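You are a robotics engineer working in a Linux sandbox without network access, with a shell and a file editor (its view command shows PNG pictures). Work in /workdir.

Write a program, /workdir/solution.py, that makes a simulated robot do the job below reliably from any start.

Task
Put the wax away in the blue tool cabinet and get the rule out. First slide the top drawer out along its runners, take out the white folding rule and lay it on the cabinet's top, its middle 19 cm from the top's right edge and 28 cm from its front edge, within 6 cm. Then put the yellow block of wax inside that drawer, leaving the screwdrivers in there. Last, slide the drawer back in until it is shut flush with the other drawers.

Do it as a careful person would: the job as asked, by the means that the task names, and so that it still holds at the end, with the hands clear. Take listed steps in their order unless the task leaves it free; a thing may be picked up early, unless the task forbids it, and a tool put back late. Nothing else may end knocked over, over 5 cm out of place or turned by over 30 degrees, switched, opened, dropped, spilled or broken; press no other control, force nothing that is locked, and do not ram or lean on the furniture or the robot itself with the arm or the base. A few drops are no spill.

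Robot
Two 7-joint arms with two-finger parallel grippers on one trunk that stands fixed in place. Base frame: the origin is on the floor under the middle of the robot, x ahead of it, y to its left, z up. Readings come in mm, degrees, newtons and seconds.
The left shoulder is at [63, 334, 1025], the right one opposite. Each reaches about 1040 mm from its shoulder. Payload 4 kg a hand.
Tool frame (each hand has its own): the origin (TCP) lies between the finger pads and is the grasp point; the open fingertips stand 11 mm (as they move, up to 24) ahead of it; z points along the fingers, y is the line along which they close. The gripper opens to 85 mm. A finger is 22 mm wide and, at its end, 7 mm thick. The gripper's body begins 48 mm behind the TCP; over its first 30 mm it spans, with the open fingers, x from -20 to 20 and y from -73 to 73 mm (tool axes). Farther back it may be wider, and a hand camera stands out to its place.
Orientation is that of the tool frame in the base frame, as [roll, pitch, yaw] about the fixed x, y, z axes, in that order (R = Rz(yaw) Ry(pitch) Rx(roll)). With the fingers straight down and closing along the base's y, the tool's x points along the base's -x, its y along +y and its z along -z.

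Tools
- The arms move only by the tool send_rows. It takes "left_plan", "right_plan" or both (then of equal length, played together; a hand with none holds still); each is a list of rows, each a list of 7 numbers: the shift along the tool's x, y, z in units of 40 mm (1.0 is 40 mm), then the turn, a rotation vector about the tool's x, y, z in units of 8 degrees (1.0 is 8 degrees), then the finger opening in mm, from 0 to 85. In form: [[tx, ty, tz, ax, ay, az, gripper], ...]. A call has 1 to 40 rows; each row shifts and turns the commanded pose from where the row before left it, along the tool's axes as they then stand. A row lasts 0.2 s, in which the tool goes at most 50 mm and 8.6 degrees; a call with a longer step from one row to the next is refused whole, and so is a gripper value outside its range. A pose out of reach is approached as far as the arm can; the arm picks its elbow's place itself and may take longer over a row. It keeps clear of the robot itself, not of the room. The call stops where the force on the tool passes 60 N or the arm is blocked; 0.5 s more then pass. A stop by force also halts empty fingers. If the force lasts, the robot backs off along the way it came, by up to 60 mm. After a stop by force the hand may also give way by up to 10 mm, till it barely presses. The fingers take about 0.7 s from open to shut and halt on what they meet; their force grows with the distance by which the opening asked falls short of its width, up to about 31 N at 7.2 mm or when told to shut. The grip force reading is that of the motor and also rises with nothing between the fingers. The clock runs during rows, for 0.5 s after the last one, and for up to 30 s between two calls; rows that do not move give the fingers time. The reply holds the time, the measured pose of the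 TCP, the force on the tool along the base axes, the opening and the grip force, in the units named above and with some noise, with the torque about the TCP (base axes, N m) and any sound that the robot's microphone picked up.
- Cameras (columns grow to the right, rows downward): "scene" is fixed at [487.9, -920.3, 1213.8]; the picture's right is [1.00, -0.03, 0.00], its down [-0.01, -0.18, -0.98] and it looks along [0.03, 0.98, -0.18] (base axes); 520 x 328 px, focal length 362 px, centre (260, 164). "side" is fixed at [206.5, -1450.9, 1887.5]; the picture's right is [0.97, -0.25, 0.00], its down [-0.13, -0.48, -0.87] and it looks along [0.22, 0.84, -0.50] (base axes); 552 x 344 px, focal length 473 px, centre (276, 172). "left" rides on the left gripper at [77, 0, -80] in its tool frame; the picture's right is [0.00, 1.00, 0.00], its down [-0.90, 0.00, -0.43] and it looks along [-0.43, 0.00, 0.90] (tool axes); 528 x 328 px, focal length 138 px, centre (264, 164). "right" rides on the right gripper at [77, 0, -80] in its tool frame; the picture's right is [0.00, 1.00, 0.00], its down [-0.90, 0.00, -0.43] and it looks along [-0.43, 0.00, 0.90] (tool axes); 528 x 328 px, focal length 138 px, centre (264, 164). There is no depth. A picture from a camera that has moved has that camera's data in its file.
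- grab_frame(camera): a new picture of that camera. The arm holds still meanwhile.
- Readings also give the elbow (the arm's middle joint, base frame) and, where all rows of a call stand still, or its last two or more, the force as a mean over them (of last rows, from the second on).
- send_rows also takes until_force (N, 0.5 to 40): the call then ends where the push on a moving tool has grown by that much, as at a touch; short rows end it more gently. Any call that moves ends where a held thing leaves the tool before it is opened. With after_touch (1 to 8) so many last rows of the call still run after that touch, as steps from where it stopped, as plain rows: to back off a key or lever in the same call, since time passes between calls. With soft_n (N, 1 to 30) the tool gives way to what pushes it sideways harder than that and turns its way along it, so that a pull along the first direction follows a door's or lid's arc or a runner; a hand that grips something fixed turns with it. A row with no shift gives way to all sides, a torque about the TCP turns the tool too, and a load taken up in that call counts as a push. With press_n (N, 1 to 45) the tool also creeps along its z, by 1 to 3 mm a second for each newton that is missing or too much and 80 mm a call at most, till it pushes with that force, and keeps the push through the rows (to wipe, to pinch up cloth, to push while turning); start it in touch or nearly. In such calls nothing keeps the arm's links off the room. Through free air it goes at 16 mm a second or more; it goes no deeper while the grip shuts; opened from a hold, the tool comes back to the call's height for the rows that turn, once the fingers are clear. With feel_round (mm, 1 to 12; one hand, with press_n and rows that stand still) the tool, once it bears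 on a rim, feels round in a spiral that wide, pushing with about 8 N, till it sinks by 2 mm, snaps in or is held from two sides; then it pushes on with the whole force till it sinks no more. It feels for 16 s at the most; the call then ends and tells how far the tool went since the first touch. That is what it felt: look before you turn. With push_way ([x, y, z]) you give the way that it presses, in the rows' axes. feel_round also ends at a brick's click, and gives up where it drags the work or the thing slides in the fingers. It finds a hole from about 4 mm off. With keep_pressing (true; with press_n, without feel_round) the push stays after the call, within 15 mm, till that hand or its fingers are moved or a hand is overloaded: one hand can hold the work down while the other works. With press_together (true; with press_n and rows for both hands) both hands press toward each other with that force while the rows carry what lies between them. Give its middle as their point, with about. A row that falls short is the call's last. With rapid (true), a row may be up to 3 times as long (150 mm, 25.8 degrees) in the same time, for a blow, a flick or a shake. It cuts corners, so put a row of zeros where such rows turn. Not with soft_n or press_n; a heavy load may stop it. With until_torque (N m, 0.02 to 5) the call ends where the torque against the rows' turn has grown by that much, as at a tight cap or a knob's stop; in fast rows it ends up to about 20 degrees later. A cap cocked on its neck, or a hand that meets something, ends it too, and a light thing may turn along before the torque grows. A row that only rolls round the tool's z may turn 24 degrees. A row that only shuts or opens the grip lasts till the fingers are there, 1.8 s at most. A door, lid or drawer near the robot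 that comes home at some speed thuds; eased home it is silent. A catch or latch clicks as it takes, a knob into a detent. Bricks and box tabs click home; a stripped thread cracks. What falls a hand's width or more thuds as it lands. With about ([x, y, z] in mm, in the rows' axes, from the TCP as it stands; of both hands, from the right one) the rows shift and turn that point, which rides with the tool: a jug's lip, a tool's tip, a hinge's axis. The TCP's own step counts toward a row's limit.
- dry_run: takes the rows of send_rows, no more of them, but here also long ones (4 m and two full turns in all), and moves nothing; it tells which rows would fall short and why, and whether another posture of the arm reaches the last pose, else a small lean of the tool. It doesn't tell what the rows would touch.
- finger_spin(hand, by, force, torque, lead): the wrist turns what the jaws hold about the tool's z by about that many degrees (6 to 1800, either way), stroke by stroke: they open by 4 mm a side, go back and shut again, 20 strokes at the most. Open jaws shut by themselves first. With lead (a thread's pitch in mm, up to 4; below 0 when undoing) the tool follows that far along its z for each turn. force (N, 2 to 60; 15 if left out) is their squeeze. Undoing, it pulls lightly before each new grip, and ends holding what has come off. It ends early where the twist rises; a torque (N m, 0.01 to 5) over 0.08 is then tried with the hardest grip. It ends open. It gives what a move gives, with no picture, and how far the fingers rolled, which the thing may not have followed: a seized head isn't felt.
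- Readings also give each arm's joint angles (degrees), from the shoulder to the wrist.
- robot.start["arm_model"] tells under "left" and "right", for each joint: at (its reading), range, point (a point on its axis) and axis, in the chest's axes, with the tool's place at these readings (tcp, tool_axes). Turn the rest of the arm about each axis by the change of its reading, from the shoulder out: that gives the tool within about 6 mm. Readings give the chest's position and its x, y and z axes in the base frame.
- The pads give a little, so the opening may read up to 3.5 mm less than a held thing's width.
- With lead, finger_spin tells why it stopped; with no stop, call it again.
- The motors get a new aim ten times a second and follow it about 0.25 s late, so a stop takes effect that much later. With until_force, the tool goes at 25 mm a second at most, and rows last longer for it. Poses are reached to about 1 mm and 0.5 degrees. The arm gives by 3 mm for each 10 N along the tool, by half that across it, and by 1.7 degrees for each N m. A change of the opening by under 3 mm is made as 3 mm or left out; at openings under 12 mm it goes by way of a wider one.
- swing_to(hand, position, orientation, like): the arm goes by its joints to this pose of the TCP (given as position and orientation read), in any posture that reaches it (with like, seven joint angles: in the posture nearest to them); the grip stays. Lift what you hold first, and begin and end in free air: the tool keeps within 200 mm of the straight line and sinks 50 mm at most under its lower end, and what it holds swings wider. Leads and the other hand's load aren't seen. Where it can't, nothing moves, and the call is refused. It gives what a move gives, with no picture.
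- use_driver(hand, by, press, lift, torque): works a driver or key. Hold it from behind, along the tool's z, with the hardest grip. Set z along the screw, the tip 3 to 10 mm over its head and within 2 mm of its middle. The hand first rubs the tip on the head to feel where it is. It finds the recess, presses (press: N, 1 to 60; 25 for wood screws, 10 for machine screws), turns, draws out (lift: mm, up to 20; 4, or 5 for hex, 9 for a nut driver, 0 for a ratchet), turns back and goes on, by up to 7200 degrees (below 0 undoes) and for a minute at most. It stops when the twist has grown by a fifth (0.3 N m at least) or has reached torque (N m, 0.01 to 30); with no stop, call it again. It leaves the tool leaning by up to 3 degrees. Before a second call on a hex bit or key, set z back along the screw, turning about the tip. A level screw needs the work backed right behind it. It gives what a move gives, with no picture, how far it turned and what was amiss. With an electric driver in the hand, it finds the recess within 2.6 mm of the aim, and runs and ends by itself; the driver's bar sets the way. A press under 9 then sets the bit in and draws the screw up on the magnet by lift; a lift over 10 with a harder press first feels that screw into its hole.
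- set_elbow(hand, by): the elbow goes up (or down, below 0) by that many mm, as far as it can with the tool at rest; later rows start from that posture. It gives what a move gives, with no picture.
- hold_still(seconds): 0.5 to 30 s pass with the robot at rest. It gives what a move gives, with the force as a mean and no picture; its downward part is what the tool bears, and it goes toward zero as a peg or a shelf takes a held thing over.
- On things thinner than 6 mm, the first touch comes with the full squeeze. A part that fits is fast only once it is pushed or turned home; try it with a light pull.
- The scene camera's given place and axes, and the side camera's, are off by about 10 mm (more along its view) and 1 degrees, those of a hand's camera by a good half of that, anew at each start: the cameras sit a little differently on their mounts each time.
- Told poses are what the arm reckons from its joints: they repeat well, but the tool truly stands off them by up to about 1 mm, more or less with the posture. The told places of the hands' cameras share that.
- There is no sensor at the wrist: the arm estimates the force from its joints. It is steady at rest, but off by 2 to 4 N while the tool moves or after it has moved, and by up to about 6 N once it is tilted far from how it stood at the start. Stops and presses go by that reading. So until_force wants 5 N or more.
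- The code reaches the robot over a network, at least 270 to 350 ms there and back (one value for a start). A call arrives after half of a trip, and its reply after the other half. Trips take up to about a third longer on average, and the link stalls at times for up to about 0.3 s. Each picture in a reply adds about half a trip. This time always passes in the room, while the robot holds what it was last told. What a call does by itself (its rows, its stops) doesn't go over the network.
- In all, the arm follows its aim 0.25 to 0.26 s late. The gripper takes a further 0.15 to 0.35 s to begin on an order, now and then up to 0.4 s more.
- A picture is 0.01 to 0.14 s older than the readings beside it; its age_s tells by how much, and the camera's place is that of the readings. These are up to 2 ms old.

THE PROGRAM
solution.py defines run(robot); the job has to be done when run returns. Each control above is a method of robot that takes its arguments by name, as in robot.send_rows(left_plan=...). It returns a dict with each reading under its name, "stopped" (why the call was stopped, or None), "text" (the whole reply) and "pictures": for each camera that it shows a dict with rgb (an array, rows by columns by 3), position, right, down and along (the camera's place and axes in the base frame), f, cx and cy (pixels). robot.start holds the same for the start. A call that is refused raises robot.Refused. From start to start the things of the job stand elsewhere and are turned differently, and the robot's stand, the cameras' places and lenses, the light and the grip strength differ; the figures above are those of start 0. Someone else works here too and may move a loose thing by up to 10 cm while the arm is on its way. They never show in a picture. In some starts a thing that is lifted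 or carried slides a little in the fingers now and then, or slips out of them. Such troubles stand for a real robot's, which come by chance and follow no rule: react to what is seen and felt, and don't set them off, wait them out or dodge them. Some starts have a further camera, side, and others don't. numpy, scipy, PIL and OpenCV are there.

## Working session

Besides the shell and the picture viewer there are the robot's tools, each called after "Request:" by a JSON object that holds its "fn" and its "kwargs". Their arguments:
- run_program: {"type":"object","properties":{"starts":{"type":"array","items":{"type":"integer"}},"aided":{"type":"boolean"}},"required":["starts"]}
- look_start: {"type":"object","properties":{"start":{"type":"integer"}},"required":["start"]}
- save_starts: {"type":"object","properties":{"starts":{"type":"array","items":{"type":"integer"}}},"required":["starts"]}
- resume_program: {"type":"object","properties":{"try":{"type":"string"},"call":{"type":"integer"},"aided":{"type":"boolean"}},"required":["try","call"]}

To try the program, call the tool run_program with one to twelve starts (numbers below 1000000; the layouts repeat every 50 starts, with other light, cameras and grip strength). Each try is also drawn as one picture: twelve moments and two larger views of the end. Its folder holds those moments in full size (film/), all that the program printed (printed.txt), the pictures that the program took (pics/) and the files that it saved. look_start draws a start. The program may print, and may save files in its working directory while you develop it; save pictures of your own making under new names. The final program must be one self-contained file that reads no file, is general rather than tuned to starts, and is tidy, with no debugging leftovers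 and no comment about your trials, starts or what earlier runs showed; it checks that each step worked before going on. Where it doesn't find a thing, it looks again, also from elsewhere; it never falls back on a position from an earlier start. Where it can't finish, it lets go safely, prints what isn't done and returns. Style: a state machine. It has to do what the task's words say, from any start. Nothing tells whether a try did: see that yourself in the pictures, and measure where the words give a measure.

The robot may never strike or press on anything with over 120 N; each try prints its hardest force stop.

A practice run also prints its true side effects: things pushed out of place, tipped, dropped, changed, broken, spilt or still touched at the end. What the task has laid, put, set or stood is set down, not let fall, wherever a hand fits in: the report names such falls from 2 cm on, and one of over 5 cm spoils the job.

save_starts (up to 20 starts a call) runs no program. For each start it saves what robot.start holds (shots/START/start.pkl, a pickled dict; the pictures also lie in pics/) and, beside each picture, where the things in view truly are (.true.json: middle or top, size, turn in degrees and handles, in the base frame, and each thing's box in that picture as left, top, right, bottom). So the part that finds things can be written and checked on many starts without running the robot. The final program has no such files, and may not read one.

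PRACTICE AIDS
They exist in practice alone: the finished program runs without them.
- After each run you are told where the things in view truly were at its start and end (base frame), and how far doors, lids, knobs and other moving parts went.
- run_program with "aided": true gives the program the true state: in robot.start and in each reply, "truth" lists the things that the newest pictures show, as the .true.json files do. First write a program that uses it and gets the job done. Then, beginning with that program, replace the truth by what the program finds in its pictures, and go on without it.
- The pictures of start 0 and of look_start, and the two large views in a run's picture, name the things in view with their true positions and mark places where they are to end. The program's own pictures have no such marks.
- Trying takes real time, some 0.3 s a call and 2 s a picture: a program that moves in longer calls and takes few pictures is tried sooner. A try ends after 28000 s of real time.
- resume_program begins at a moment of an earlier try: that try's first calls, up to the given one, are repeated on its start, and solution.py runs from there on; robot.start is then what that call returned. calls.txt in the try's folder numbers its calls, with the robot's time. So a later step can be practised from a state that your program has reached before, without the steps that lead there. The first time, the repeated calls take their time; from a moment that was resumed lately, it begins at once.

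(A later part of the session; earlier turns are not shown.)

View /workdir/view/z.png

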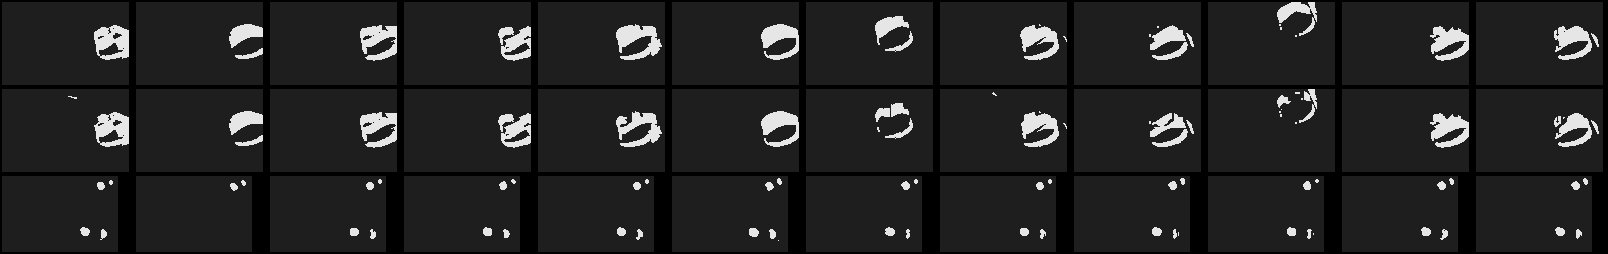

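```bash
cd /workdir && ls && for f in src/*.py; do echo "=== $f"; wc -l $f; done; cat src/00_head.py src/10_geometry.py
```

```text
dev
mont.py
pics
runs
shots
solution.py
src
start0
summ.py
view
=== src/00_head.py
47 src/00_head.py
=== src/10_geometry.py
91 src/10_geometry.py
=== src/20_arm.py
224 src/20_arm.py
=== src/30_vision.py
144 src/30_vision.py
=== src/35_things.py
182 src/35_things.py
=== src/40_plan.py
47 src/40_plan.py
"""Fetch the folding rule from the tool cabinet's top drawer and put the wax away in it.

Lengths are in mm, angles in degrees and forces in N. Poses are 4x4 matrices in the base frame.
The cabinet's own frame stands on the floor under the middle of its top's front edge: x leads
into the cabinet, y to the left of someone facing it, and z up.
"""
import functools
import itertools
from dataclasses import dataclass

import cv2
import numpy as np
from scipy import ndimage, optimize
from scipy.spatial import cKDTree
from scipy.spatial.transform import Rotation

HANDS = ("left", "right")
X, Y, Z = np.eye(3)

# The cabinet's top: a mat with a low rim round it.
TOP_WIDTH, TOP_DEPTH, TOP_UNDERSIDE_Z = 680.0, 460.0, 932.0
MAT_Z, RIM_Z, RIM_WIDTH = 960.0, 968.0, 12.0
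RIM_SEEN_Z = (MAT_Z + RIM_Z) / 2

# The top drawer when it is shut: a pull rail, the front panel and the tray behind it.
RAIL_FRONT_X, PANEL_FRONT_X, PANEL_BACK_X, TRAY_FRONT_X, TRAY_BACK_X = -32.0, 2.0, 18.0, 20.0, 422.0
RAIL_LENGTH, PANEL_WIDTH, TRAY_WIDTH = 578.0, 628.0, 600.0
RAIL_Z, RAIL_HEIGHT, PANEL_TOP_Z, TRAY_Z, TRAY_TOP_Z = 917.0, 24.0, 930.0, 799.0, 905.0
AJAR, DRAWN_OUT = 100.0, 315.0

# Where the rule belongs, in the cabinet's frame, and how far from there it may be left.
RULE_GOAL = np.array([280.0, 190.0 - TOP_WIDTH / 2])
GOAL_TOLERANCE = 45.0

# The robot.
WRIST_LENGTH = 310.0
ARM_BASE_RADIUS = 62.0
WIDE_OPEN = 85

# How much room the hand likes to have, how little it can do with, and the guarded last stretch.
AMPLE_ROOM, LEAST_ROOM = 18.0, 3.0
LAST_STRETCH = 36.0
SETBACKS_ALLOWED = 14


class Setback(Exception):
    """A step has not worked."""


# ---------------------------------------------------------------------------- geometry

def turn(axis, degrees):
    """The pose that turns about a unit axis through the origin."""
    pose = np.eye(4)
    pose[:3, :3] = cv2.Rodrigues(np.radians(degrees) * np.asarray(axis, float))[0]
    return pose


def shift(x=0.0, y=0.0, z=0.0):
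    pose = np.eye(4)
    pose[:3, 3] = x, y, z
    return pose


def inverse(pose):
    return np.linalg.inv(pose)


def apply(pose, points):
    return np.asarray(points, float) @ pose[:3, :3].T + pose[:3, 3]


def rotation_vector(matrix):
    return Rotation.from_matrix(matrix[:3, :3]).as_rotvec(degrees=True)


def heading(vector):
    return np.degrees(np.arctan2(vector[1], vector[0]))


def gap(a, b):
    """Distance and angle between two poses."""
    step = inverse(a) @ b
    return np.linalg.norm(step[:3, 3]), np.linalg.norm(rotation_vector(step))


def line(a, b, step=30.0):
    """Evenly spaced poses on the straight way from a to b, without a."""
    distance, angle = gap(a, b)
    count = max(1, int(np.ceil(max(distance / step, angle / 7.0))))
    spin = rotation_vector(inverse(a) @ b)
    return [shift(*(b[:3, 3] - a[:3, 3]) * k / count) @ a @ turn(spin, k / count)
            for k in range(1, count + 1)]


FINGERS_DOWN = turn(X, 180)
CUBE = np.array(list(itertools.product((-0.5, 0.5), repeat=3)))


@dataclass
class Box:
    pose: np.ndarray
    size: np.ndarray

    @classmethod
    def spanning(cls, xs, ys, zs, frame=np.eye(4)):
        spans = np.array([xs, ys, zs], float)
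        return cls(frame @ shift(*spans.mean(axis=1)), np.ptp(spans, axis=1))

    @property
    def middle(self):
        return self.pose[:3, 3]

    def corners(self):
        return apply(self.pose, CUBE * self.size)

    def surface(self, spacing=12.0):
        """A grid of points on the faces."""
        axes = [np.linspace(-0.5, 0.5, int(np.ceil(s / spacing)) + 1) for s in self.size]
        grid = np.stack(np.meshgrid(*axes), axis=-1).reshape(-1, 3)
        return apply(self.pose, grid[np.abs(grid).max(axis=1) > 0.499] * self.size)

    def distance(self, points):
        """Signed distance of each point from the box."""
        over = np.abs((points - self.middle) @ self.pose[:3, :3]) - self.size / 2
        return np.linalg.norm(np.maximum(over, 0), axis=-1) + np.minimum(over.max(axis=-1), 0)

    def hides(self, eye, points):
        """Whether the box stands between the eye and each of the points."""
        start = (eye - self.middle) @ self.pose[:3, :3]
        rays = (points - eye) @ self.pose[:3, :3] + 1e-9
        near, far = (-self.size / 2 - start) / rays, (self.size / 2 - start) / rays
        enter, leave = np.minimum(near, far).max(axis=-1), np.maximum(near, far).min(axis=-1)
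        return (enter < leave) & (enter < 1) & (leave > 0)


def clearance(points, obstacles):
    return min((obstacle.distance(points).min() for obstacle in obstacles), default=np.inf)
```

```bash
cd /workdir && cat src/20_arm.py src/40_plan.py
```

```text
# ---------------------------------------------------------------------------- the arms

def finger_swing(opening):
    """How far a finger's links have swung in, in radians."""
    return np.arcsin(37 / 57.5) - np.arcsin((opening / 2 - 5.5) / 57.5)


def fingertip_reach(opening):
    """How far the fingertips stand ahead of the TCP."""
    return 57.5 * np.cos(np.arcsin(37 / 57.5) - finger_swing(opening)) - 33


@functools.lru_cache(maxsize=None)
def gripper_boxes(opening):
    """The palm and the fingers' links, in the tool frame."""
    tip, half, swing = fingertip_reach(opening), opening / 2, finger_swing(opening)
    knuckle = (30.6 + 31.8 * np.cos(swing - 0.13), -83.5 + 31.8 * np.sin(swing - 0.13))
    links = [((half + 4, tip - 4), (half + 4, tip - 38), 8, 22),
             ((half + 8, tip - 43), (half + 25.5, tip - 51), 13, 28),
             ((half + 25.5, tip - 51), knuckle, 13, 28),
             (knuckle, (30.6, -83.5), 13, 28),
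             ((13, -77), (half + 7.5, tip - 45), 12, 40)]
    boxes = [Box.spanning((-20, 20), (-38, 38), (-100, -62))]
    for side, (a, b, thickness, width) in itertools.product((-1, 1), links):
        a, b = np.multiply(a, (side, 1)), np.multiply(b, (side, 1))
        boxes.append(Box(shift(0, *(a + b) / 2) @ turn(X, heading(b - a)),
                         np.array([width, np.linalg.norm(b - a) + thickness, thickness])))
    return boxes


@functools.lru_cache(maxsize=None)
def hand_outline(opening):
    """Points on the surface of the gripper, the wrist and what is mounted on it."""
    mounted = [Box.spanning((-58, -35), (-20, 20), (-125, -80)),
               Box.spanning((60, 97), (-15, 15), (-120, -78)),
               Box.spanning((35, 80), (-48, 48), (-170, -135))]
    barrel = [(radius * np.cos(a), radius * np.sin(a), z)
              for a in np.radians(np.arange(0, 360, 20))
              for z in np.arange(-350, -84, 12) for radius in [np.interp(z, (-300, -200), (56, 40))]]
    return np.vstack([box.surface(14) for box in gripper_boxes(opening) + mounted] + [barrel])


class Kinematics:
    """One arm's joints: foretells how it follows a path and lays out paths that suit it."""

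    def __init__(self, start, hand):
        model = start["arm_model"][hand]
        chest = shift(*start["chest position"])
        chest[:3, :3] = np.transpose(start["chest axes"])
        self.rest = np.array(model["at"])
        self.low, self.high = np.transpose(model["range"])
        self.points = apply(chest, model["point"])
        self.axes = np.array(model["axis"]) @ chest[:3, :3].T
        self.axes /= np.linalg.norm(self.axes, axis=1, keepdims=True)
        self.tool = chest @ shift(*model["tcp"])
        self.tool[:3, :3] = Rotation.from_matrix(
            chest[:3, :3] @ np.transpose(model["tool_axes"])).as_matrix()
        self.shoulder = np.array([*self.points[0, :2], self.points[1, 2]])

    def forward(self, joints):
        """The tool's pose, and a point on and the direction of each joint's axis."""
        pose, points, axes = np.eye(4), [], []
        for point, axis, angle in zip(self.points, self.axes, joints - self.rest):
            points.append(apply(pose, point))
            axes.append(pose[:3, :3] @ axis)
            link = turn(axis, angle)
            link[:3, 3] = point - link[:3, :3] @ point
            pose = pose @ link
        return pose @ self.tool, np.array(points), np.array(axes)

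    def step(self, joints, pose, rounds=8):
        """The joints after the least motion that reaches the pose; None if there is none."""
        for _ in range(rounds):
            tool, points, axes = self.forward(joints)
            error = np.r_[(pose[:3, 3] - tool[:3, 3]) / 300,
                          cv2.Rodrigues(pose[:3, :3] @ tool[:3, :3].T)[0].ravel()]
            if np.abs(error).max() < 3e-3:
                return joints
            jacobian = np.vstack([np.cross(axes, tool[:3, 3] - points).T / 300, axes.T])
            move = jacobian.T @ np.linalg.solve(jacobian @ jacobian.T + 1e-3 * np.eye(6), error)
            move *= min(1.0, 0.4 / np.abs(move).max())
            joints = np.clip(joints + np.degrees(move), self.low, self.high)
        return None

    def follow(self, joints, path):
        """The joints at the end of a path; None if the arm would fall short on it."""
        for pose in path:
            if joints is not None:
                joints = self.step(joints, pose)
        return joints

    def posture(self, pose):
        """The joints that reach the pose with the elbow up; None if it is out of reach."""
        wrist = apply(pose, -WRIST_LENGTH * Z) - self.shoulder
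        upper, fore = np.linalg.norm(np.diff(self.points[1::2], axis=0), axis=1)
        span = np.linalg.norm(wrist)
        if not upper - fore < span < upper + fore:
            return None
        elbow = np.arccos((span ** 2 - upper ** 2 - fore ** 2) / (2 * upper * fore))
        lean = np.arccos(wrist[2] / span) - np.arcsin(fore * np.sin(elbow) / span)
        joints = np.array([heading(wrist) * np.sign(self.axes[0, 2]), np.degrees(lean), 0,
                           np.degrees(elbow), 0, 0, 0])
        tool, _, axes = self.forward(joints)
        basis = np.column_stack([np.cross(axes[5], axes[4]), axes[5], axes[4]])
        rest = basis.T @ pose[:3, :3] @ tool[:3, :3].T @ basis
        side = 1.0 if rest[0, 2] >= 0 else -1.0
        joints[4] = heading(side * rest[:2, 2])
        joints[5] = side * np.degrees(np.arccos(np.clip(rest[2, 2], -1, 1)))
        joints[6] = heading(side * rest[2, :2] * (-1, 1)) * np.sign(axes[6] @ axes[4])
        return self.step(joints, pose) if self.slack(joints) > -5 else None

    def slack(self, joints):
        """How far the joints are from their nearest limit."""
        if joints is None:
            return -np.inf
        return min((joints - self.low).min(), (self.high - joints).min())

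    def limbs(self, joints):
        """Points along the middle of the upper arm and the forearm."""
        _, points, _ = self.forward(joints)
        return np.vstack([np.linspace(points[1], points[3], 12)[4:],
                          np.linspace(points[3], points[5], 10)])

    def to_polar(self, pose):
        """Bearing, distance and height seen from the shoulder; the tool's lean and its roll."""
        offset = pose[:3, 3] - self.shoulder
        local = turn(Z, -heading(offset)) @ pose
        axis = np.cross(-Z, local[:3, 2])
        lean = axis / max(np.linalg.norm(axis), 1e-9) * np.degrees(
            np.arctan2(np.linalg.norm(axis), -local[2, 2]))
        roll = heading((turn(lean, -1) @ local)[:3, 0])
        return np.array([heading(offset), np.hypot(*offset[:2]), pose[2, 3], *lean[:2], roll])

    def from_polar(self, polar):
        bearing, distance, height, lean_x, lean_y, roll = polar
        return (shift(*self.shoulder[:2]) @ turn(Z, bearing) @ shift(distance, 0, height)
                @ turn((lean_x, lean_y, 0), 1) @ turn(Z, roll) @ FINGERS_DOWN)

    def arc(self, a, b, step=40.0):
        """Poses from a to b on a way round the shoulder that doesn't wind up the wrist."""
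        knots = [self.from_polar(p) for p in np.linspace(self.to_polar(a), self.to_polar(b), 5)]
        distance, angle = np.max([gap(p, q) for p, q in zip(knots, knots[1:])], axis=0)
        count = max(1, int(np.ceil(4 * max(distance / step, angle / 7.0))))
        return [self.from_polar(p)
                for p in np.linspace(self.to_polar(a), self.to_polar(b), count + 1)[1:]]


class Arm:
    """Moves one arm and keeps its newest readings."""

    def __init__(self, robot, hand):
        self.robot, self.hand = robot, hand
        self.model = Kinematics(robot.start, hand)
        self.read(robot.start)
        self.opening = min(self.width, WIDE_OPEN)

    def read(self, reply):
        self.pose = shift(*reply[f"{self.hand}_position"])
        self.pose[:3, :3] = Rotation.from_euler(
            "xyz", reply[f"{self.hand}_orientation"], degrees=True).as_matrix()
        self.joints = np.array(reply[f"{self.hand}_joint angles"])
        self.force = np.array(reply[f"{self.hand}_ft_force"])
        self.width = reply[f"{self.hand}_width"]
        trace(self, reply)  # DEV
        return reply

    def send(self, path, **options):
        """Run through the poses; returns why the arm stopped early, or None."""
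        rows = []
        for before, after in zip([self.pose] + path, path):
            step = inverse(before) @ after
            rows.append(np.r_[step[:3, 3] / 40, rotation_vector(step) / 8, self.opening].tolist())
        for first in range(0, len(rows), 40):
            plan = {f"{self.hand}_plan": rows[first:first + 40]}
            reply = self.read(self.robot.send_rows(**plan, **options))
            if reply["stopped"]:
                return reply["stopped"]
            if "out of reach" in reply["text"]:
                raise Setback(f"the {self.hand} arm fell short")
        return None

    def run(self, path, **options):
        """Run through the poses, which is to happen without a stop."""
        stopped = self.send(path, **options)
        if stopped:
            raise Setback(stopped)

    def move(self, pose, step=30.0, **options):
        self.run(line(self.pose, pose, step), **options)

    def settle(self, pose):
        """Make up for what a long move has missed."""
        distance, angle = gap(self.pose, pose)
        if distance > 1.5 or angle > 0.8:
            self.move(pose)

    def travel(self, pose, step=40.0):
        self.run(self.model.arc(self.pose, pose, step))
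        self.settle(pose)

    def swing(self, pose):
        """Go to a pose nearby by the joints, into the posture with the elbow up."""
        like = self.model.posture(pose)
        if like is None:
            raise Setback(f"the {self.hand} arm has no posture for its next pose")
        angles = Rotation.from_matrix(pose[:3, :3]).as_euler("xyz", degrees=True)
        reply = self.read(self.robot.swing_to(hand=self.hand, position=pose[:3, 3].tolist(),
                                              orientation=angles.tolist(), like=like.tolist()))
        if reply["stopped"]:
            raise Setback(reply["stopped"])

    def raise_elbow(self):
        """Bring the elbow back up if it has wandered off to one side."""
        upright = self.model.posture(self.pose)
        if upright is not None:
            elbows = [self.model.forward(joints)[1][3] for joints in (self.joints, upright)]
            if np.linalg.norm(elbows[0] - elbows[1]) > 60:
                self.swing(self.pose)

    def grip(self, opening, **options):
        self.opening = opening
        return self.send([self.pose] * 2, **options)


# ---------------------------------------------------------------------------- planning

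class Cabinet:
    """Where the cabinet stands, how far its top drawer is out, and what is in the way."""

    def __init__(self, frame):
        self.frame = frame
        self.mat = Mat(frame)
        self.set_opening(0.0)

    def set_opening(self, opening):
        self.opening = opening
        self.tray = Tray(self.frame, opening)
        drawer = self.frame @ shift(-opening)
        half, top = TOP_WIDTH / 2, (TOP_UNDERSIDE_Z, RIM_Z)
        self.front = self.drawer_front(opening)
        sides = [Box.spanning((TRAY_FRONT_X, TRAY_BACK_X), side * np.array([TRAY_WIDTH, PANEL_WIDTH]),
                              (0, TRAY_TOP_Z), drawer) for side in (-0.5, 0.5)]
        rims = [Box.spanning(xs, ys, top, self.frame) for xs, ys in (
            ((0, RIM_WIDTH), (-half, half)), ((TOP_DEPTH - RIM_WIDTH, TOP_DEPTH), (-half, half)),
            ((0, TOP_DEPTH), (-half, RIM_WIDTH - half)), ((0, TOP_DEPTH), (half - RIM_WIDTH, half)))]
        # The lid ends below the mat, so that fingertips may come down to it.
        lid, self.body = [Box.spanning((0, TOP_DEPTH), (-half, half), (z, MAT_Z - AMPLE_ROOM), self.frame)
                          for z in (TOP_UNDERSIDE_Z, 0)]
        self.parts = self.front + sides + rims + [lid]

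    def drawer_front(self, opening):
        """The rail and the panel at that opening."""
        return [Box.spanning(xs, (-width / 2, width / 2), (0, PANEL_TOP_Z), self.frame @ shift(-opening))
                for xs, width in (((RAIL_FRONT_X, PANEL_FRONT_X), RAIL_LENGTH),
                                  ((PANEL_FRONT_X, PANEL_BACK_X), PANEL_WIDTH))]

    def slide(self, inward, leftward=0.0):
        """A shift along the cabinet's axes."""
        return shift(*self.frame[:3, :2] @ (inward, leftward))

    def local(self, points):
        return apply(inverse(self.frame), points)

    def room(self, points):
        return clearance(points, self.parts + [self.mat, self.tray])

    def room_upward(self, points):
        """The room that the points have all the way up."""
        return min(self.room(points), clearance(points, [self.body]))
```

```bash
cd /workdir && cat src/30_vision.py src/35_things.py
```

```text
# ---------------------------------------------------------------------------- seeing

def level_grid(xs, ys, z):
    """Points at one height; the first index runs along x, the second along y."""
    return np.stack(np.meshgrid(xs, ys, [z], indexing="ij"), axis=-1)[:, :, 0]


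def mount_pose(error):
    """A camera's true pose seen from its told one, from three shifts and three turns."""
    return shift(*error[:3]) @ turn(error[3:], 1)


class View:
    """A picture with its camera, and with what may stand in its way."""

    def __init__(self, picture, mount=np.eye(4), screens=()):
        rgb = picture["rgb"].astype(np.float32)
        lit = rgb[(rgb.min(axis=2) > 20) & (rgb.max(axis=2) < 245)]
        if len(lit):
            rgb = rgb / np.median(lit / lit[:, 1:2], axis=0)
        self.red, self.green, self.blue = np.ascontiguousarray(np.moveaxis(rgb, 2, 0))
        self.blueness = (self.blue - self.red) / (self.blue + self.red + 20)
        self.told = shift(*picture["position"])
        self.told[:3, :3] = np.column_stack([picture[key] for key in ("right", "down", "along")])
        self.mount, self.screens = mount, list(screens)
        self.focal = picture["f"]
        self.centre = np.array([picture["cx"], picture["cy"]]) - 0.5

    @property
    def eye(self):
        return (self.told @ self.mount)[:3, 3]

    def project(self, points):
        local = apply(inverse(self.told @ self.mount), points)
        return self.centre + self.focal * local[..., :2] / np.maximum(local[..., 2:], 1e-3)

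    def on_level(self, pixels, z):
        """Where the pixels' rays come down to a height."""
        flat = (np.asarray(pixels, float) - self.centre) / self.focal
        rays = np.insert(flat, 2, 1.0, axis=-1) @ (self.told @ self.mount)[:3, :3].T
        return self.eye + rays * (z - self.eye[2]) / np.minimum(rays[..., 2:], -1e-3)

    def sees(self, points):
        pixels = self.project(points)
        seen = np.all((pixels > 1) & (pixels < np.array(self.red.shape[::-1]) - 2), axis=-1)
        for screen in self.screens:
            seen &= ~screen.hides(self.eye, points)
        return seen

    def sample(self, image, points):
        pixels = self.project(points)
        return ndimage.map_coordinates(np.asarray(image, np.float32),
                                       [pixels[..., 1], pixels[..., 0]], order=1)


def spot_cabinet(views):
    """The cabinet's rough frame, where a blue rim of its size runs round a dark mat; or None."""
    cell = 10.0
    grid = level_grid(np.arange(-300, 1700, cell), np.arange(-1400, 1400, cell), RIM_Z)
    rim_votes, mat_votes, voters = np.zeros((3, *grid.shape[:2]), np.float32)
    for view in views:
        seen = view.sees(grid)
        blue = view.sample(ndimage.maximum_filter(view.blueness, 3), grid) > 0.24
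        dark = view.sample(view.green, grid) < np.percentile(view.green, 55)
        rim_votes += seen * np.where(ndimage.binary_dilation(blue), 1.0, -0.5)
        mat_votes += seen * np.where(dark & ~blue, 1.0, -1.0)
        voters += seen
    offsets = level_grid(*[np.arange(-42, 43) * cell] * 2, 0)
    best = (0.5, None)
    for yaw in np.arange(-90, 90, 2.0):
        inset = np.min((TOP_DEPTH / 2, TOP_WIDTH / 2)
                       - np.abs(apply(turn(Z, -yaw), offsets)[..., :2]), axis=-1)
        score = sum(cv2.filter2D(votes / np.maximum(voters, 1), -1, np.float32(part / part.sum()),
                                 borderType=cv2.BORDER_CONSTANT)
                    for votes, part in ((rim_votes, (inset > 0) & (inset <= RIM_WIDTH)),
                                        (mat_votes, (inset > 20) & (inset < 90))))
        if score.max() > best[0]:
            middle = grid.reshape(-1, 3)[score.argmax()]
            facing = yaw if middle @ turn(Z, yaw)[:3, 0] > 0 else yaw + 180
            best = (score.max(), shift(*middle[:2]) @ turn(Z, facing) @ shift(-TOP_DEPTH / 2))
    print("  spot score", best[0])  # DEV
    return best[1]


def trace_rim(view, frame, reach):
    """Pixels on the middle of the blue rim, and for each the side of the top that it is on."""
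    halves = (np.array([TOP_DEPTH, TOP_WIDTH, 0]) - RIM_WIDTH) / 2
    middle = np.array([TOP_DEPTH / 2, 0, RIM_SEEN_Z])
    eye = apply(inverse(frame), view.eye) - middle
    across = np.arange(-reach, reach + 0.5)
    pixels, sides = [np.empty((0, 2))], [np.empty((0, 3))]
    for outward in (X, -X, Y, -Y):
        along = np.cross(Z, outward)
        half_across, half_along = abs(halves @ outward), abs(halves @ along)
        if eye @ outward > half_across:
            continue  # From outside the rim merges with the blue wall below it.
        stations = (middle + half_across * outward
                    + np.arange(reach - half_along, half_along - reach, 10)[:, None] * along)
        points = apply(frame, stations[:, None] + across[:, None] * outward)
        profile = view.sample(view.blueness, points)
        peak = profile.max(axis=1, keepdims=True)
        band = np.clip(profile - 0.35 * peak, 0, 0.3 * np.abs(peak))
        good = (view.sees(points).all(axis=1) & (peak[:, 0] > 0.2)
                & (band[:, [0, -1]].max(axis=1) <= 0))
        found = (band[good] @ across) / band[good].sum(axis=1)
        pixels.append(view.project(apply(frame, stations[good] + found[:, None] * outward)))
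        sides.append(np.tile(outward, (good.sum(), 1)))
    return np.vstack(pixels), np.vstack(sides)


def measure_cabinet(views, frame):
    """Fit the cabinet's frame and the mounts of the hands' cameras to the rim in their views.

    Returns the frame and each hand's mount, or None if the rim doesn't bear them out.
    """
    halves = (np.array([TOP_DEPTH, TOP_WIDTH, 0]) - RIM_WIDTH) / 2
    every_view = [view for hand in views for view in views[hand]]
    spread = np.r_[1e3, 1e3, 1e2, np.tile((5, 5, 10, 0.6, 0.6, 0.6), len(views))]

    def adopt(guess):
        mounts = {hand: mount_pose(error) for hand, error in zip(views, guess[3:].reshape(-1, 6))}
        for hand in views:
            for view in views[hand]:
                view.mount = mounts[hand]
        return frame @ shift(*guess[:2]) @ turn(Z, guess[2]), mounts

    def misses(guess, traces):
        to_middle = inverse(adopt(guess)[0] @ shift(TOP_DEPTH / 2))
        return np.concatenate([
            np.sum(apply(to_middle, view.on_level(pixels, RIM_SEEN_Z)) * sides, axis=1)
            - np.abs(sides @ halves) for view, (pixels, sides) in zip(every_view, traces)])

    guess = np.zeros(len(spread))
    for reach in (45, 28, 22):
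        traces = [trace_rim(view, adopt(guess)[0], reach) for view in every_view]
        sides = np.vstack([sides for _, sides in traces])
        if min(np.sum(sides @ outward > 0.5) for outward in (X, -X, Y, -Y)) < 8:
            return None
        guess = optimize.least_squares(lambda g: np.r_[misses(g, traces) / 1.5, g / spread],
                                       guess, loss="soft_l1", x_scale=spread.clip(0, 5)).x
    print("  rim fit", guess, len(sides), np.median(np.abs(misses(guess, traces))))  # DEV
    return adopt(guess) if np.median(np.abs(misses(guess, traces))) < 2.0 else None


def measure_opening(view, frame, expected):
    """How far the drawer stands out, from the edge between its rail and its panel; or None."""
    xs = np.arange(-400.0, 60.0)
    eye = apply(inverse(frame), view.eye)
    ys = np.clip(eye[1], -150, 150) + np.arange(-120, 121, 8)
    grid = apply(frame, level_grid(xs, ys, PANEL_TOP_Z))
    seen = view.sees(grid)
    blue = np.clip(view.sample(view.blueness, grid) / 0.25, 0, 1)
    profile = np.where(seen.sum(axis=1) > 4, (blue * seen).sum(axis=1) / (seen.sum(axis=1) + 1e-9), 0.5)
    edges = np.arange(24, len(xs) - 12)
    rise = np.array([profile[k:k + 12].mean() - profile[k - 24:k].mean() for k in edges])
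    openings = PANEL_FRONT_X - xs[edges]
    best = np.argmax(rise - np.abs(openings - expected) / 200 - 5 * (rise < 0.6))
    return openings[best] if rise[best] >= 0.6 else None


def whiteness(view):
    return np.minimum(view.red, view.blue)


def yellowness(view):
    return np.maximum(np.minimum(view.red, 1.25 * view.green) - 1.1 * view.blue
                      - 2 * np.maximum(view.red - 1.5 * view.green, 0), 0)


@dataclass(frozen=True)
class Kind:
    """A kind of thing: what makes it stand out, and its length, width and height as it may lie."""
    name: str
    colour: object
    sizes: tuple


RULE = Kind("rule", whiteness, ((235, 17, 34), (235, 34, 17)))
WAX = Kind("wax", yellowness, ((60, 32, 22), (60, 22, 32), (32, 22, 60)))


class Floor:
    """A level place that things lie on, with a map of the clutter on it."""
    CELL = 5.0

    def __init__(self, frame, xs, width, z, clutter_height):
        self.area = Box.spanning(xs, (-width / 2, width / 2), (0, 2 * z), frame)
        self.z, self.clutter_top = z, z + clutter_height
        self.cells = apply(frame, level_grid(np.arange(xs[0] + 12, xs[1] - 12, self.CELL),
                                             np.arange(12 - width / 2, width / 2 - 12, self.CELL), z))
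        self.taken = np.zeros(self.cells.shape[:2], bool)
        self.slant = np.full(self.taken.shape, np.inf)
        self.tree = None

    def stands_out(self, view):
        """Which cells show something else than the bare floor."""
        raise NotImplementedError

    def update(self, view, thing=None):
        """Take over what the view shows well enough; the thing in hand is no clutter."""
        slant = np.linalg.norm((self.cells - view.eye)[..., :2], axis=-1) / (view.eye[2] - self.z)
        seen, taken = view.sees(self.cells), self.stands_out(view)
        if thing is not None:
            taken &= ~Box(thing.pose, thing.size + 24).hides(view.eye, self.cells)
        better = seen & (slant < np.maximum(self.slant, 0.8))
        self.slant[better] = slant[better]
        self.taken = np.where(better, taken, self.taken & (taken | ~seen | (slant > 1.5)))
        if thing is not None:
            self.taken &= thing.distance(self.cells) > 12
        filled = ndimage.binary_fill_holes(self.taken)
        self.tree = cKDTree(self.cells[filled][:, :2]) if filled.any() else None

    def distance(self, points):
        """Distance of each point from the clutter, as far as it matters."""
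        above = points[:, 2] - self.clutter_top
        if self.tree is None:
            return above + np.inf
        low = above < 2 * AMPLE_ROOM
        above[low] = np.maximum(above[low], self.tree.query(points[low, :2])[0] - self.CELL)
        return above


class Mat(Floor):
    def __init__(self, frame):
        super().__init__(frame, (RIM_WIDTH, TOP_DEPTH - RIM_WIDTH), TOP_WIDTH - 2 * RIM_WIDTH,
                         MAT_Z, clutter_height=80)

    def stands_out(self, view):
        shade = view.sample(view.green, self.cells)
        seen = view.sees(self.cells)
        ground = ndimage.grey_opening(ndimage.uniform_filter(np.where(seen, shade, 255), 3), 25)
        ground = np.minimum(ground, 1.5 * np.median(shade[seen])) if seen.any() else ground
        odd = (shade > 1.7 * ground + 12) | (np.abs(view.sample(view.blueness, self.cells)) > 0.2)
        return ndimage.binary_opening(odd & seen, np.ones((2, 2)))


class Tray(Floor):
    def __init__(self, frame, opening):
        super().__init__(frame, (TRAY_FRONT_X - opening, TRAY_BACK_X - opening), TRAY_WIDTH,
                         TRAY_Z, clutter_height=36)

    def stands_out(self, view):
        """The tools' handles are as dark as the tray, so their coloured parts stand for them."""
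        warm = (view.sample(view.blueness, self.cells) < -0.16) & view.sees(self.cells)
        return ndimage.binary_dilation(ndimage.binary_opening(warm, np.ones((2, 2))))


@dataclass
class Thing(Box):
    """A thing as it was seen: x runs along its length and z up."""
    floor: Floor
    match: float


def silhouette(view, box):
    """The part of the picture in which the box would show, and how much of the box that is."""
    mask = np.zeros(view.red.shape, np.uint8)
    hull = cv2.convexHull(np.float32(view.project(box.corners()).clip(-3e3, 3e3)))
    cv2.fillConvexPoly(mask, np.int32(hull * 16), 1, shift=4)
    mask[rows, columns] = view.sees(view.on_level(np.c_[columns, rows], box.middle[2]))
    return mask > 0, mask.sum() / max(cv2.contourArea(hull), 1.0)


def fit_thing(view, blob, size, floor):
    """Lay a box of this size on the floor so that its outline fits the blob's."""
    size, z = np.array(size, float), floor.z + size[2] / 2
    pixels = np.argwhere(blob)[:, ::-1]
    spots = view.on_level(pixels, z)[:, :2]
    (x, y), sides, yaw = cv2.minAreaRect(np.float32(spots))
    angles = np.radians(cv2.minAreaRect(np.float32(pixels))[2] + np.add.outer(
        (0, 90, 180, 270), (-30, -15, -5, 0, 5, 15, 30, 45)).ravel())
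    ways = np.array([np.cos(angles), np.sin(angles)])
    extent = (pixels @ ways).max(axis=0) + 0.3
    beyond = pixels[(pixels @ ways).argmax(axis=0), None] + 3 * np.array([X, -X, Y, -Y])[:, :2]
    in_the_open = view.sees(view.on_level(beyond, z)).all(axis=1)

    def placed(guess):
        return Box(shift(*guess[:2], z) @ turn(Z, guess[2]), size)

    def misses(guess):
        over = (view.project(placed(guess).corners()) @ ways).max(axis=0) - extent
        return np.where(in_the_open | (over < 0), over, 0.01 * over)

    yaw += 90 * (sides[1] > sides[0])
    fits = [optimize.least_squares(misses, (x, y, first), loss="soft_l1", diff_step=None, max_nfev=40)
            for first in ([yaw] if max(sides) > 2 * min(sides) else [yaw, yaw + 60, yaw + 120])]
    box = placed(min(fits, key=lambda fit: fit.cost).x)
    mask, share = silhouette(view, box)
    fringe = np.ones((3, 3), np.uint8)
    astray = ((blob > cv2.dilate(np.uint8(mask), fringe)).sum()
              + (mask > cv2.dilate(np.uint8(blob), fringe)).sum())
    match = 1 - (1.5 * astray + 0.5 * (mask ^ blob).sum()) / (mask | blob).sum()
    return Thing(box.pose, size, floor, match - max(0.0, 0.7 - share))


def find_thing(view, kind, floors):
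    """The thing of that kind that the view shows on one of the floors, or None."""
    colour = cv2.GaussianBlur(kind.colour(view), (0, 0), 0.6)
    pixels = np.moveaxis(np.indices(colour.shape)[::-1], 0, -1)
    found = []
    for floor in floors:
        spots = view.on_level(pixels, floor.z + 20)
        inside = floor.area.distance(spots) < 15
        inside[inside] = view.sees(spots[inside])
        if inside.sum() < 200:
            continue
        ground, peak = np.median(colour[inside]), np.sort(colour[inside])[-30]
        for level in (0.2, 0.35, 0.55):
            mask = np.uint8(inside & (colour > ground + max(level * (peak - ground), 15)))
            count, labels, stats, _ = cv2.connectedComponentsWithStats(
                cv2.morphologyEx(mask, cv2.MORPH_CLOSE, np.ones((3, 3), np.uint8)))
            for label in range(1, count):
                if stats[label, cv2.CC_STAT_AREA] < 30:
                    continue
                blob = ndimage.binary_fill_holes(labels == label)
                short, long = sorted(cv2.minAreaRect(np.float32(spots[blob][:, :2]))[1])
                for rank, size in enumerate(kind.sizes):
                    if 0.45 * size[0] < long < size[0] + 90 and short < size[1] + 70:
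                        found.append(fit_thing(view, blob, size, floor))
                        found[-1].match -= 0.04 * rank
    found = [thing for thing in found
             if thing.match > 0.65 and thing.floor.area.distance(thing.corners()).max() < 20]
    return max(found, key=lambda thing: thing.match, default=None)
```

```bash
cd /workdir && cat dev/lib.py dev/trace.py dev/e3.py dev/t9.py dev/m.py; ls runs dev
```

```text
import glob,json,time
for _f in sorted(glob.glob('/workdir/src/*.py'))+['/workdir/dev/trace.py']: exec(compile(open(_f).read(),_f,'exec'))
L=lambda f:pickle.load(open(f,'rb'))
def truth(i):
    th={}
    for f in glob.glob(f'/workdir/shots/{i}/pics/*.true.json'):
        for t in json.load(open(f))['things']: th[t['name']]=t
    t=th['tool cabinet top']; return th,shift(*t['top'][:2])@turn(Z,t['yaw']+90)@shift(-230)
def scr(pose,w): return [Box(pose@b.pose,b.size+8) for b in gripper_boxes(round(min(w,85)))]
def spose(s,h):
    p=shift(*s[h+'_position']); p[:3,:3]=Rotation.from_euler('xyz',s[h+'_orientation'],degrees=True).as_matrix(); return p
def err(C,F):
    d=inverse(C)@F; return np.r_[d[:2,3],heading(d[:3,0])]


import pickle, sys
np.set_printoptions(suppress=True, linewidth=200, precision=1)
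TRUTH = {}
def trace(arm, reply):
    h = arm.hand
    for t in reply.get('truth', []): TRUTH[t['name']] = t
    f = sys._getframe(2); names = []
    while f and len(names) < 4:
        names.append(f.f_code.co_name); f = f.f_back
    extra = [l[:170] for l in reply['text'].split('\n') if not l.startswith(('left_', 'right_', 'chest', 'time', 'left joints', 'right joints', 'stops so far'))]
    r = lambda k: [round(x) for x in reply[h + k]]
    print(' ', reply['time_s'], h[0], '<'.join(n for n in names if n not in ('send', 'run')), reply[h + '_position'], r('_orientation'), 'F', r('_ft_force'), 'w', reply[h + '_width'], 'q', r('_joint angles'), *extra)
SHOTS = [0]
def keep(reply, tag, **more):
    SHOTS[0] += 1
    for t in reply.get('truth', []): TRUTH[t['name']] = t
    pickle.dump(dict(reply, **more), open(f'shot_{SHOTS[0]:02d}_{tag}.pkl', 'wb'))

def furniture(C, s):
    return [Box.spanning((0,TOP_DEPTH),(-340,340),(0,RIM_Z),C), Box.spanning((-s-RAIL_DEPTH,0),(-315,315),(780,PANEL_TOP_Z),C)]
def plan_rail(arms, C):
    best=[]
    out=hand_outline(55)
    for arm in arms.values():
        for v in range(-240,241,40):
            for yaw in range(-50,51,10):
                for roll in (90,-90):
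                    g=C@shift(-RAIL_DEPTH-3,v,RAIL_Z)@turn(Y,10)@turn(Z,yaw)@turn(Y,90)@turn(Z,roll)
                    if clearance(apply(g,out),furniture(C,0)[:1])<5: continue
                    qs=[arm.model.posture(shift(*(-d*C[:3,0]))@g) for d in (0,140)]
                    sl=min(arm.model.slack(q) for q in qs)
                    if sl<4: continue
                    w=apply(shift(*(-140*C[:3,0]))@g,-WRIST_LENGTH*Z)
                    if w[0]<50: continue
                    best.append((min(sl,15)-0.2*max(abs(q[4]) for q in qs)-abs(v)*0.01-0.01*abs(arm.model.to_polar(g)[5]-arm.model.to_polar(arm.pose)[5]),arm.hand,v,yaw,roll,g))
    best.sort(key=lambda b:-b[0]); print([b[:5] for b in best[:3]],len(best))
    return arms[best[0][1]],best[0][-1]
def run(robot):
    arms={h:Arm(robot,h) for h in HANDS}
    t=TRUTH['tool cabinet top']; C=shift(*t['top'][:2])@turn(Z,t['yaw']+90)@shift(-230)
    def pic(arm,tag): keep(robot.grab_frame(camera=arm.hand),tag,pose=arm.pose,width=arm.width,C=C)
    arm,g=plan_rail(arms,C); m=arm.model
    for a in arms.values():
        sg=1 if a.hand=='left' else -1
        if a is not arm:
            a.travel(a.model.from_polar([30*sg,310,1150,0,0,-90*sg*-1 if 0 else np.sign(a.model.to_polar(a.pose)[5])*90])); a.raise_elbow()
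    # survey
    v0=np.clip(apply(inverse(C),m.shoulder)[1],-120,120)
    sr=np.sign(m.to_polar(arm.pose)[5])
    for roll,u,v in ((sr*140,60,v0),(sr*70,80,v0/2),(0,60,v0)):
        p=m.to_polar(C@shift(u,v,1170)@FINGERS_DOWN); p[5]=roll
        for lean in range(0,50,5):
            p[4]=-lean
            if m.slack(m.posture(m.from_polar(p)))>8: break
        arm.travel(m.from_polar(p)); pic(arm,'survey')
    back=lambda d: shift(*(-d*C[:3,0]))
    pre=back(60)@g
    pp=m.to_polar(pre)
    A=m.from_polar([pp[0],545,1120,0,-53,pp[5]]); B=m.from_polar([pp[0],570,1100,0,-70,pp[5]])
    print(m.posture(A),m.posture(B))
    arm.travel(A); arm.raise_elbow(); arm.swing(B); arm.travel(shift(z=120)@pre); arm.opening=55; arm.move(pre); arm.settle(pre); pic(arm,'rail')
    arm.move(g,10); arm.grip(0,soft_n=5)
    arm.move(back(95)@arm.pose,10,soft_n=8)
    arm.grip(55); arm.move(back(45)@arm.pose,15); arm.move(shift(z=120)@back(-20)@arm.pose); arm.travel(B); arm.raise_elbow(); arm.swing(A)
    s=95
    posts=np.array([[*a.model.shoulder[:2],880] for a in arms.values()])
    smax=WIDEST_OPENING
    for k in np.arange(95,WIDEST_OPENING+1,5):
        bx=[Box.spanning((-k,0),(-315,315),(780,930),C),Box.spanning((-k-RAIL_DEPTH,0),(-290,290),(780,930),C)]
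        if clearance(posts,bx)<60: smax=k-5; break
    print('smax',smax)
    best=[]
    for v in range(-240,241,20):
        for roll in (90,-90):
            g=C@shift(-s-7,v,920)@turn(Z,roll)@FINGERS_DOWN
            sl=min(m.slack(m.posture(T@g)) for T in (np.eye(4),back(smax-s),shift(z=150),shift(z=150)@back(smax-s)))
            best.append((min(sl,25)-abs(v)*.02-0.03*abs(m.to_polar(g)[5]-pp[5]),v,roll,g))
    best.sort(key=lambda b:-b[0]); print([b[:3] for b in best[:3]]); g=best[0][-1]
    arm.opening=85; arm.travel(shift(z=170)@g); arm.raise_elbow(); pic(arm,'ajar'); arm.move(shift(z=35)@g); arm.move(g,5,until_force=10); arm.grip(0,soft_n=5)
    arm.move(back(smax-s)@arm.pose,15,soft_n=8); arm.grip(85); arm.move(shift(z=120)@arm.pose)
    for roll,v,z in ((90,-150,1040),(90,0,1040),(0,-60,1100)):
        T=C@shift(-smax/2-(60 if roll==0 else 0),v,z)@turn(Z,roll*np.sign(best[0][2]))@FINGERS_DOWN
        if m.slack(m.posture(T))>3: arm.travel(T); pic(arm,'open')
    keep(robot.grab_frame(camera='scene'),'scene')
    for n in TRUTH:
        t=TRUTH[n]
        if 'rule' in n or 'screw' in n: print('ITEM',n,apply(inverse(C),t['centre'])+[TRUTH['top tool cabinet drawer']['now'],0,0],round((t['yaw']-heading(C[:3,0])+90)%180-90),t['size'])
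exec(open('dev/lib.py').read())
import io,contextlib
maps=[]
for d in sorted(glob.glob('runs/00[56]*')):
    rs=[L(f) for f in sorted(glob.glob(d+'/shot*survey.pkl'))]
    if not rs: continue
    h=list(rs[0]['pictures'])[0]; C=rs[0]['C']
    with contextlib.redirect_stdout(io.StringIO()): r=measure_cabinet({h:[View(r['pictures'][h],screens=scr(r['pose'],85)) for r in rs]},C)
    if r is None: continue
    F,M=r; cab=Cabinet(F); line_=d[9:]; t0=time.time()
    for f in sorted(glob.glob(d+'/shot*.pkl')):
        if 'scene' in f or 'rail' in f: continue
        r=L(f); th={t['name']:t for t in r['truth']}; th={**truth(int(d.split('start')[1]))[0],**th}
        s=th['top tool cabinet drawer']['now']
        if abs(s-cab.opening)>5 and s>0: cab.set_opening(s)
        v=View(r['pictures'][h],M[h],scr(r['pose'],85))
        if 'ajar' in f or '01_' in f: line_+=f" s{measure_opening(v,F,100)}/{s:.0f}"
        v.screens+=[Box(b.pose,b.size+(8,8,0)) for b in cab.parts]
        k,n=(WAX,'beeswax block') if 'survey' in f else (RULE,'folding rule')
        t=find_thing(v,k,[cab.mat,cab.tray]); cab.mat.update(v,t); cab.tray.update(v,t)
        if t is None: line_+=' -'
        elif n not in th: line_+=' ??'
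        else: line_+=f" {k.name[0]}({np.linalg.norm(t.middle-th[n]['centre']):.0f},{(heading(t.pose[:3,0])-th[n]['yaw']+90)%180-90:.0f},{t.match:.2f}{'' if tuple(t.size)==k.sizes[0] else 'X'})"
        if '03_' in f: m0=cab.mat.taken.copy()
    print(line_,round(time.time()-t0,1))
    maps.append(np.vstack([np.pad(m*200+30,((2,2),(2,132-m.shape[1]))) for m in(m0,cab.mat.taken,cab.tray.taken)]))
cv2.imwrite('view/z.png',np.hstack(maps).astype('u1'))
import sys,cv2,numpy as np,pickle,glob
# montage: m.py cols scale gamma files...
cols,sc,gm=int(sys.argv[1]),float(sys.argv[2]),float(sys.argv[3]); ims=[]
for f in sys.argv[4:]:
    im=list(pickle.load(open(f,'rb'))['pictures'].values())[0]['rgb'][...,::-1] if f.endswith('pkl') else cv2.imread(f)
    im=cv2.resize(((im/255.)**gm*255).astype('u1'),(int(528*sc),int(328*sc)),interpolation=cv2.INTER_CUBIC if sc>=1 else cv2.INTER_AREA)
    cv2.putText(im,f.replace('runs/','').replace('shot_','')[:-4],(3,im.shape[0]-5),0,.42,(0,255,255),1); ims.append(im)
while len(ims)%cols: ims.append(ims[0]*0)
cv2.imwrite('view/z.png',np.vstack([np.hstack(ims[k:k+cols]) for k in range(0,len(ims),cols)]))
dev:
base.py
e1.py
e2.py
e3.py
e4.py
lib.py
m.py
t1.py
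t2.py
t3.py
t4.py
t5.py
t6.py
t7.py
t8.py
t9.py
trace.py

runs:
003_start0
004_start0
005_start0
005_start4
006_start1
006_start2
006_start21
006_start22
006_start23
006_start27
006_start3
006_start5
006_start6
006_start7
006_start8
006_start9
007_start4
```

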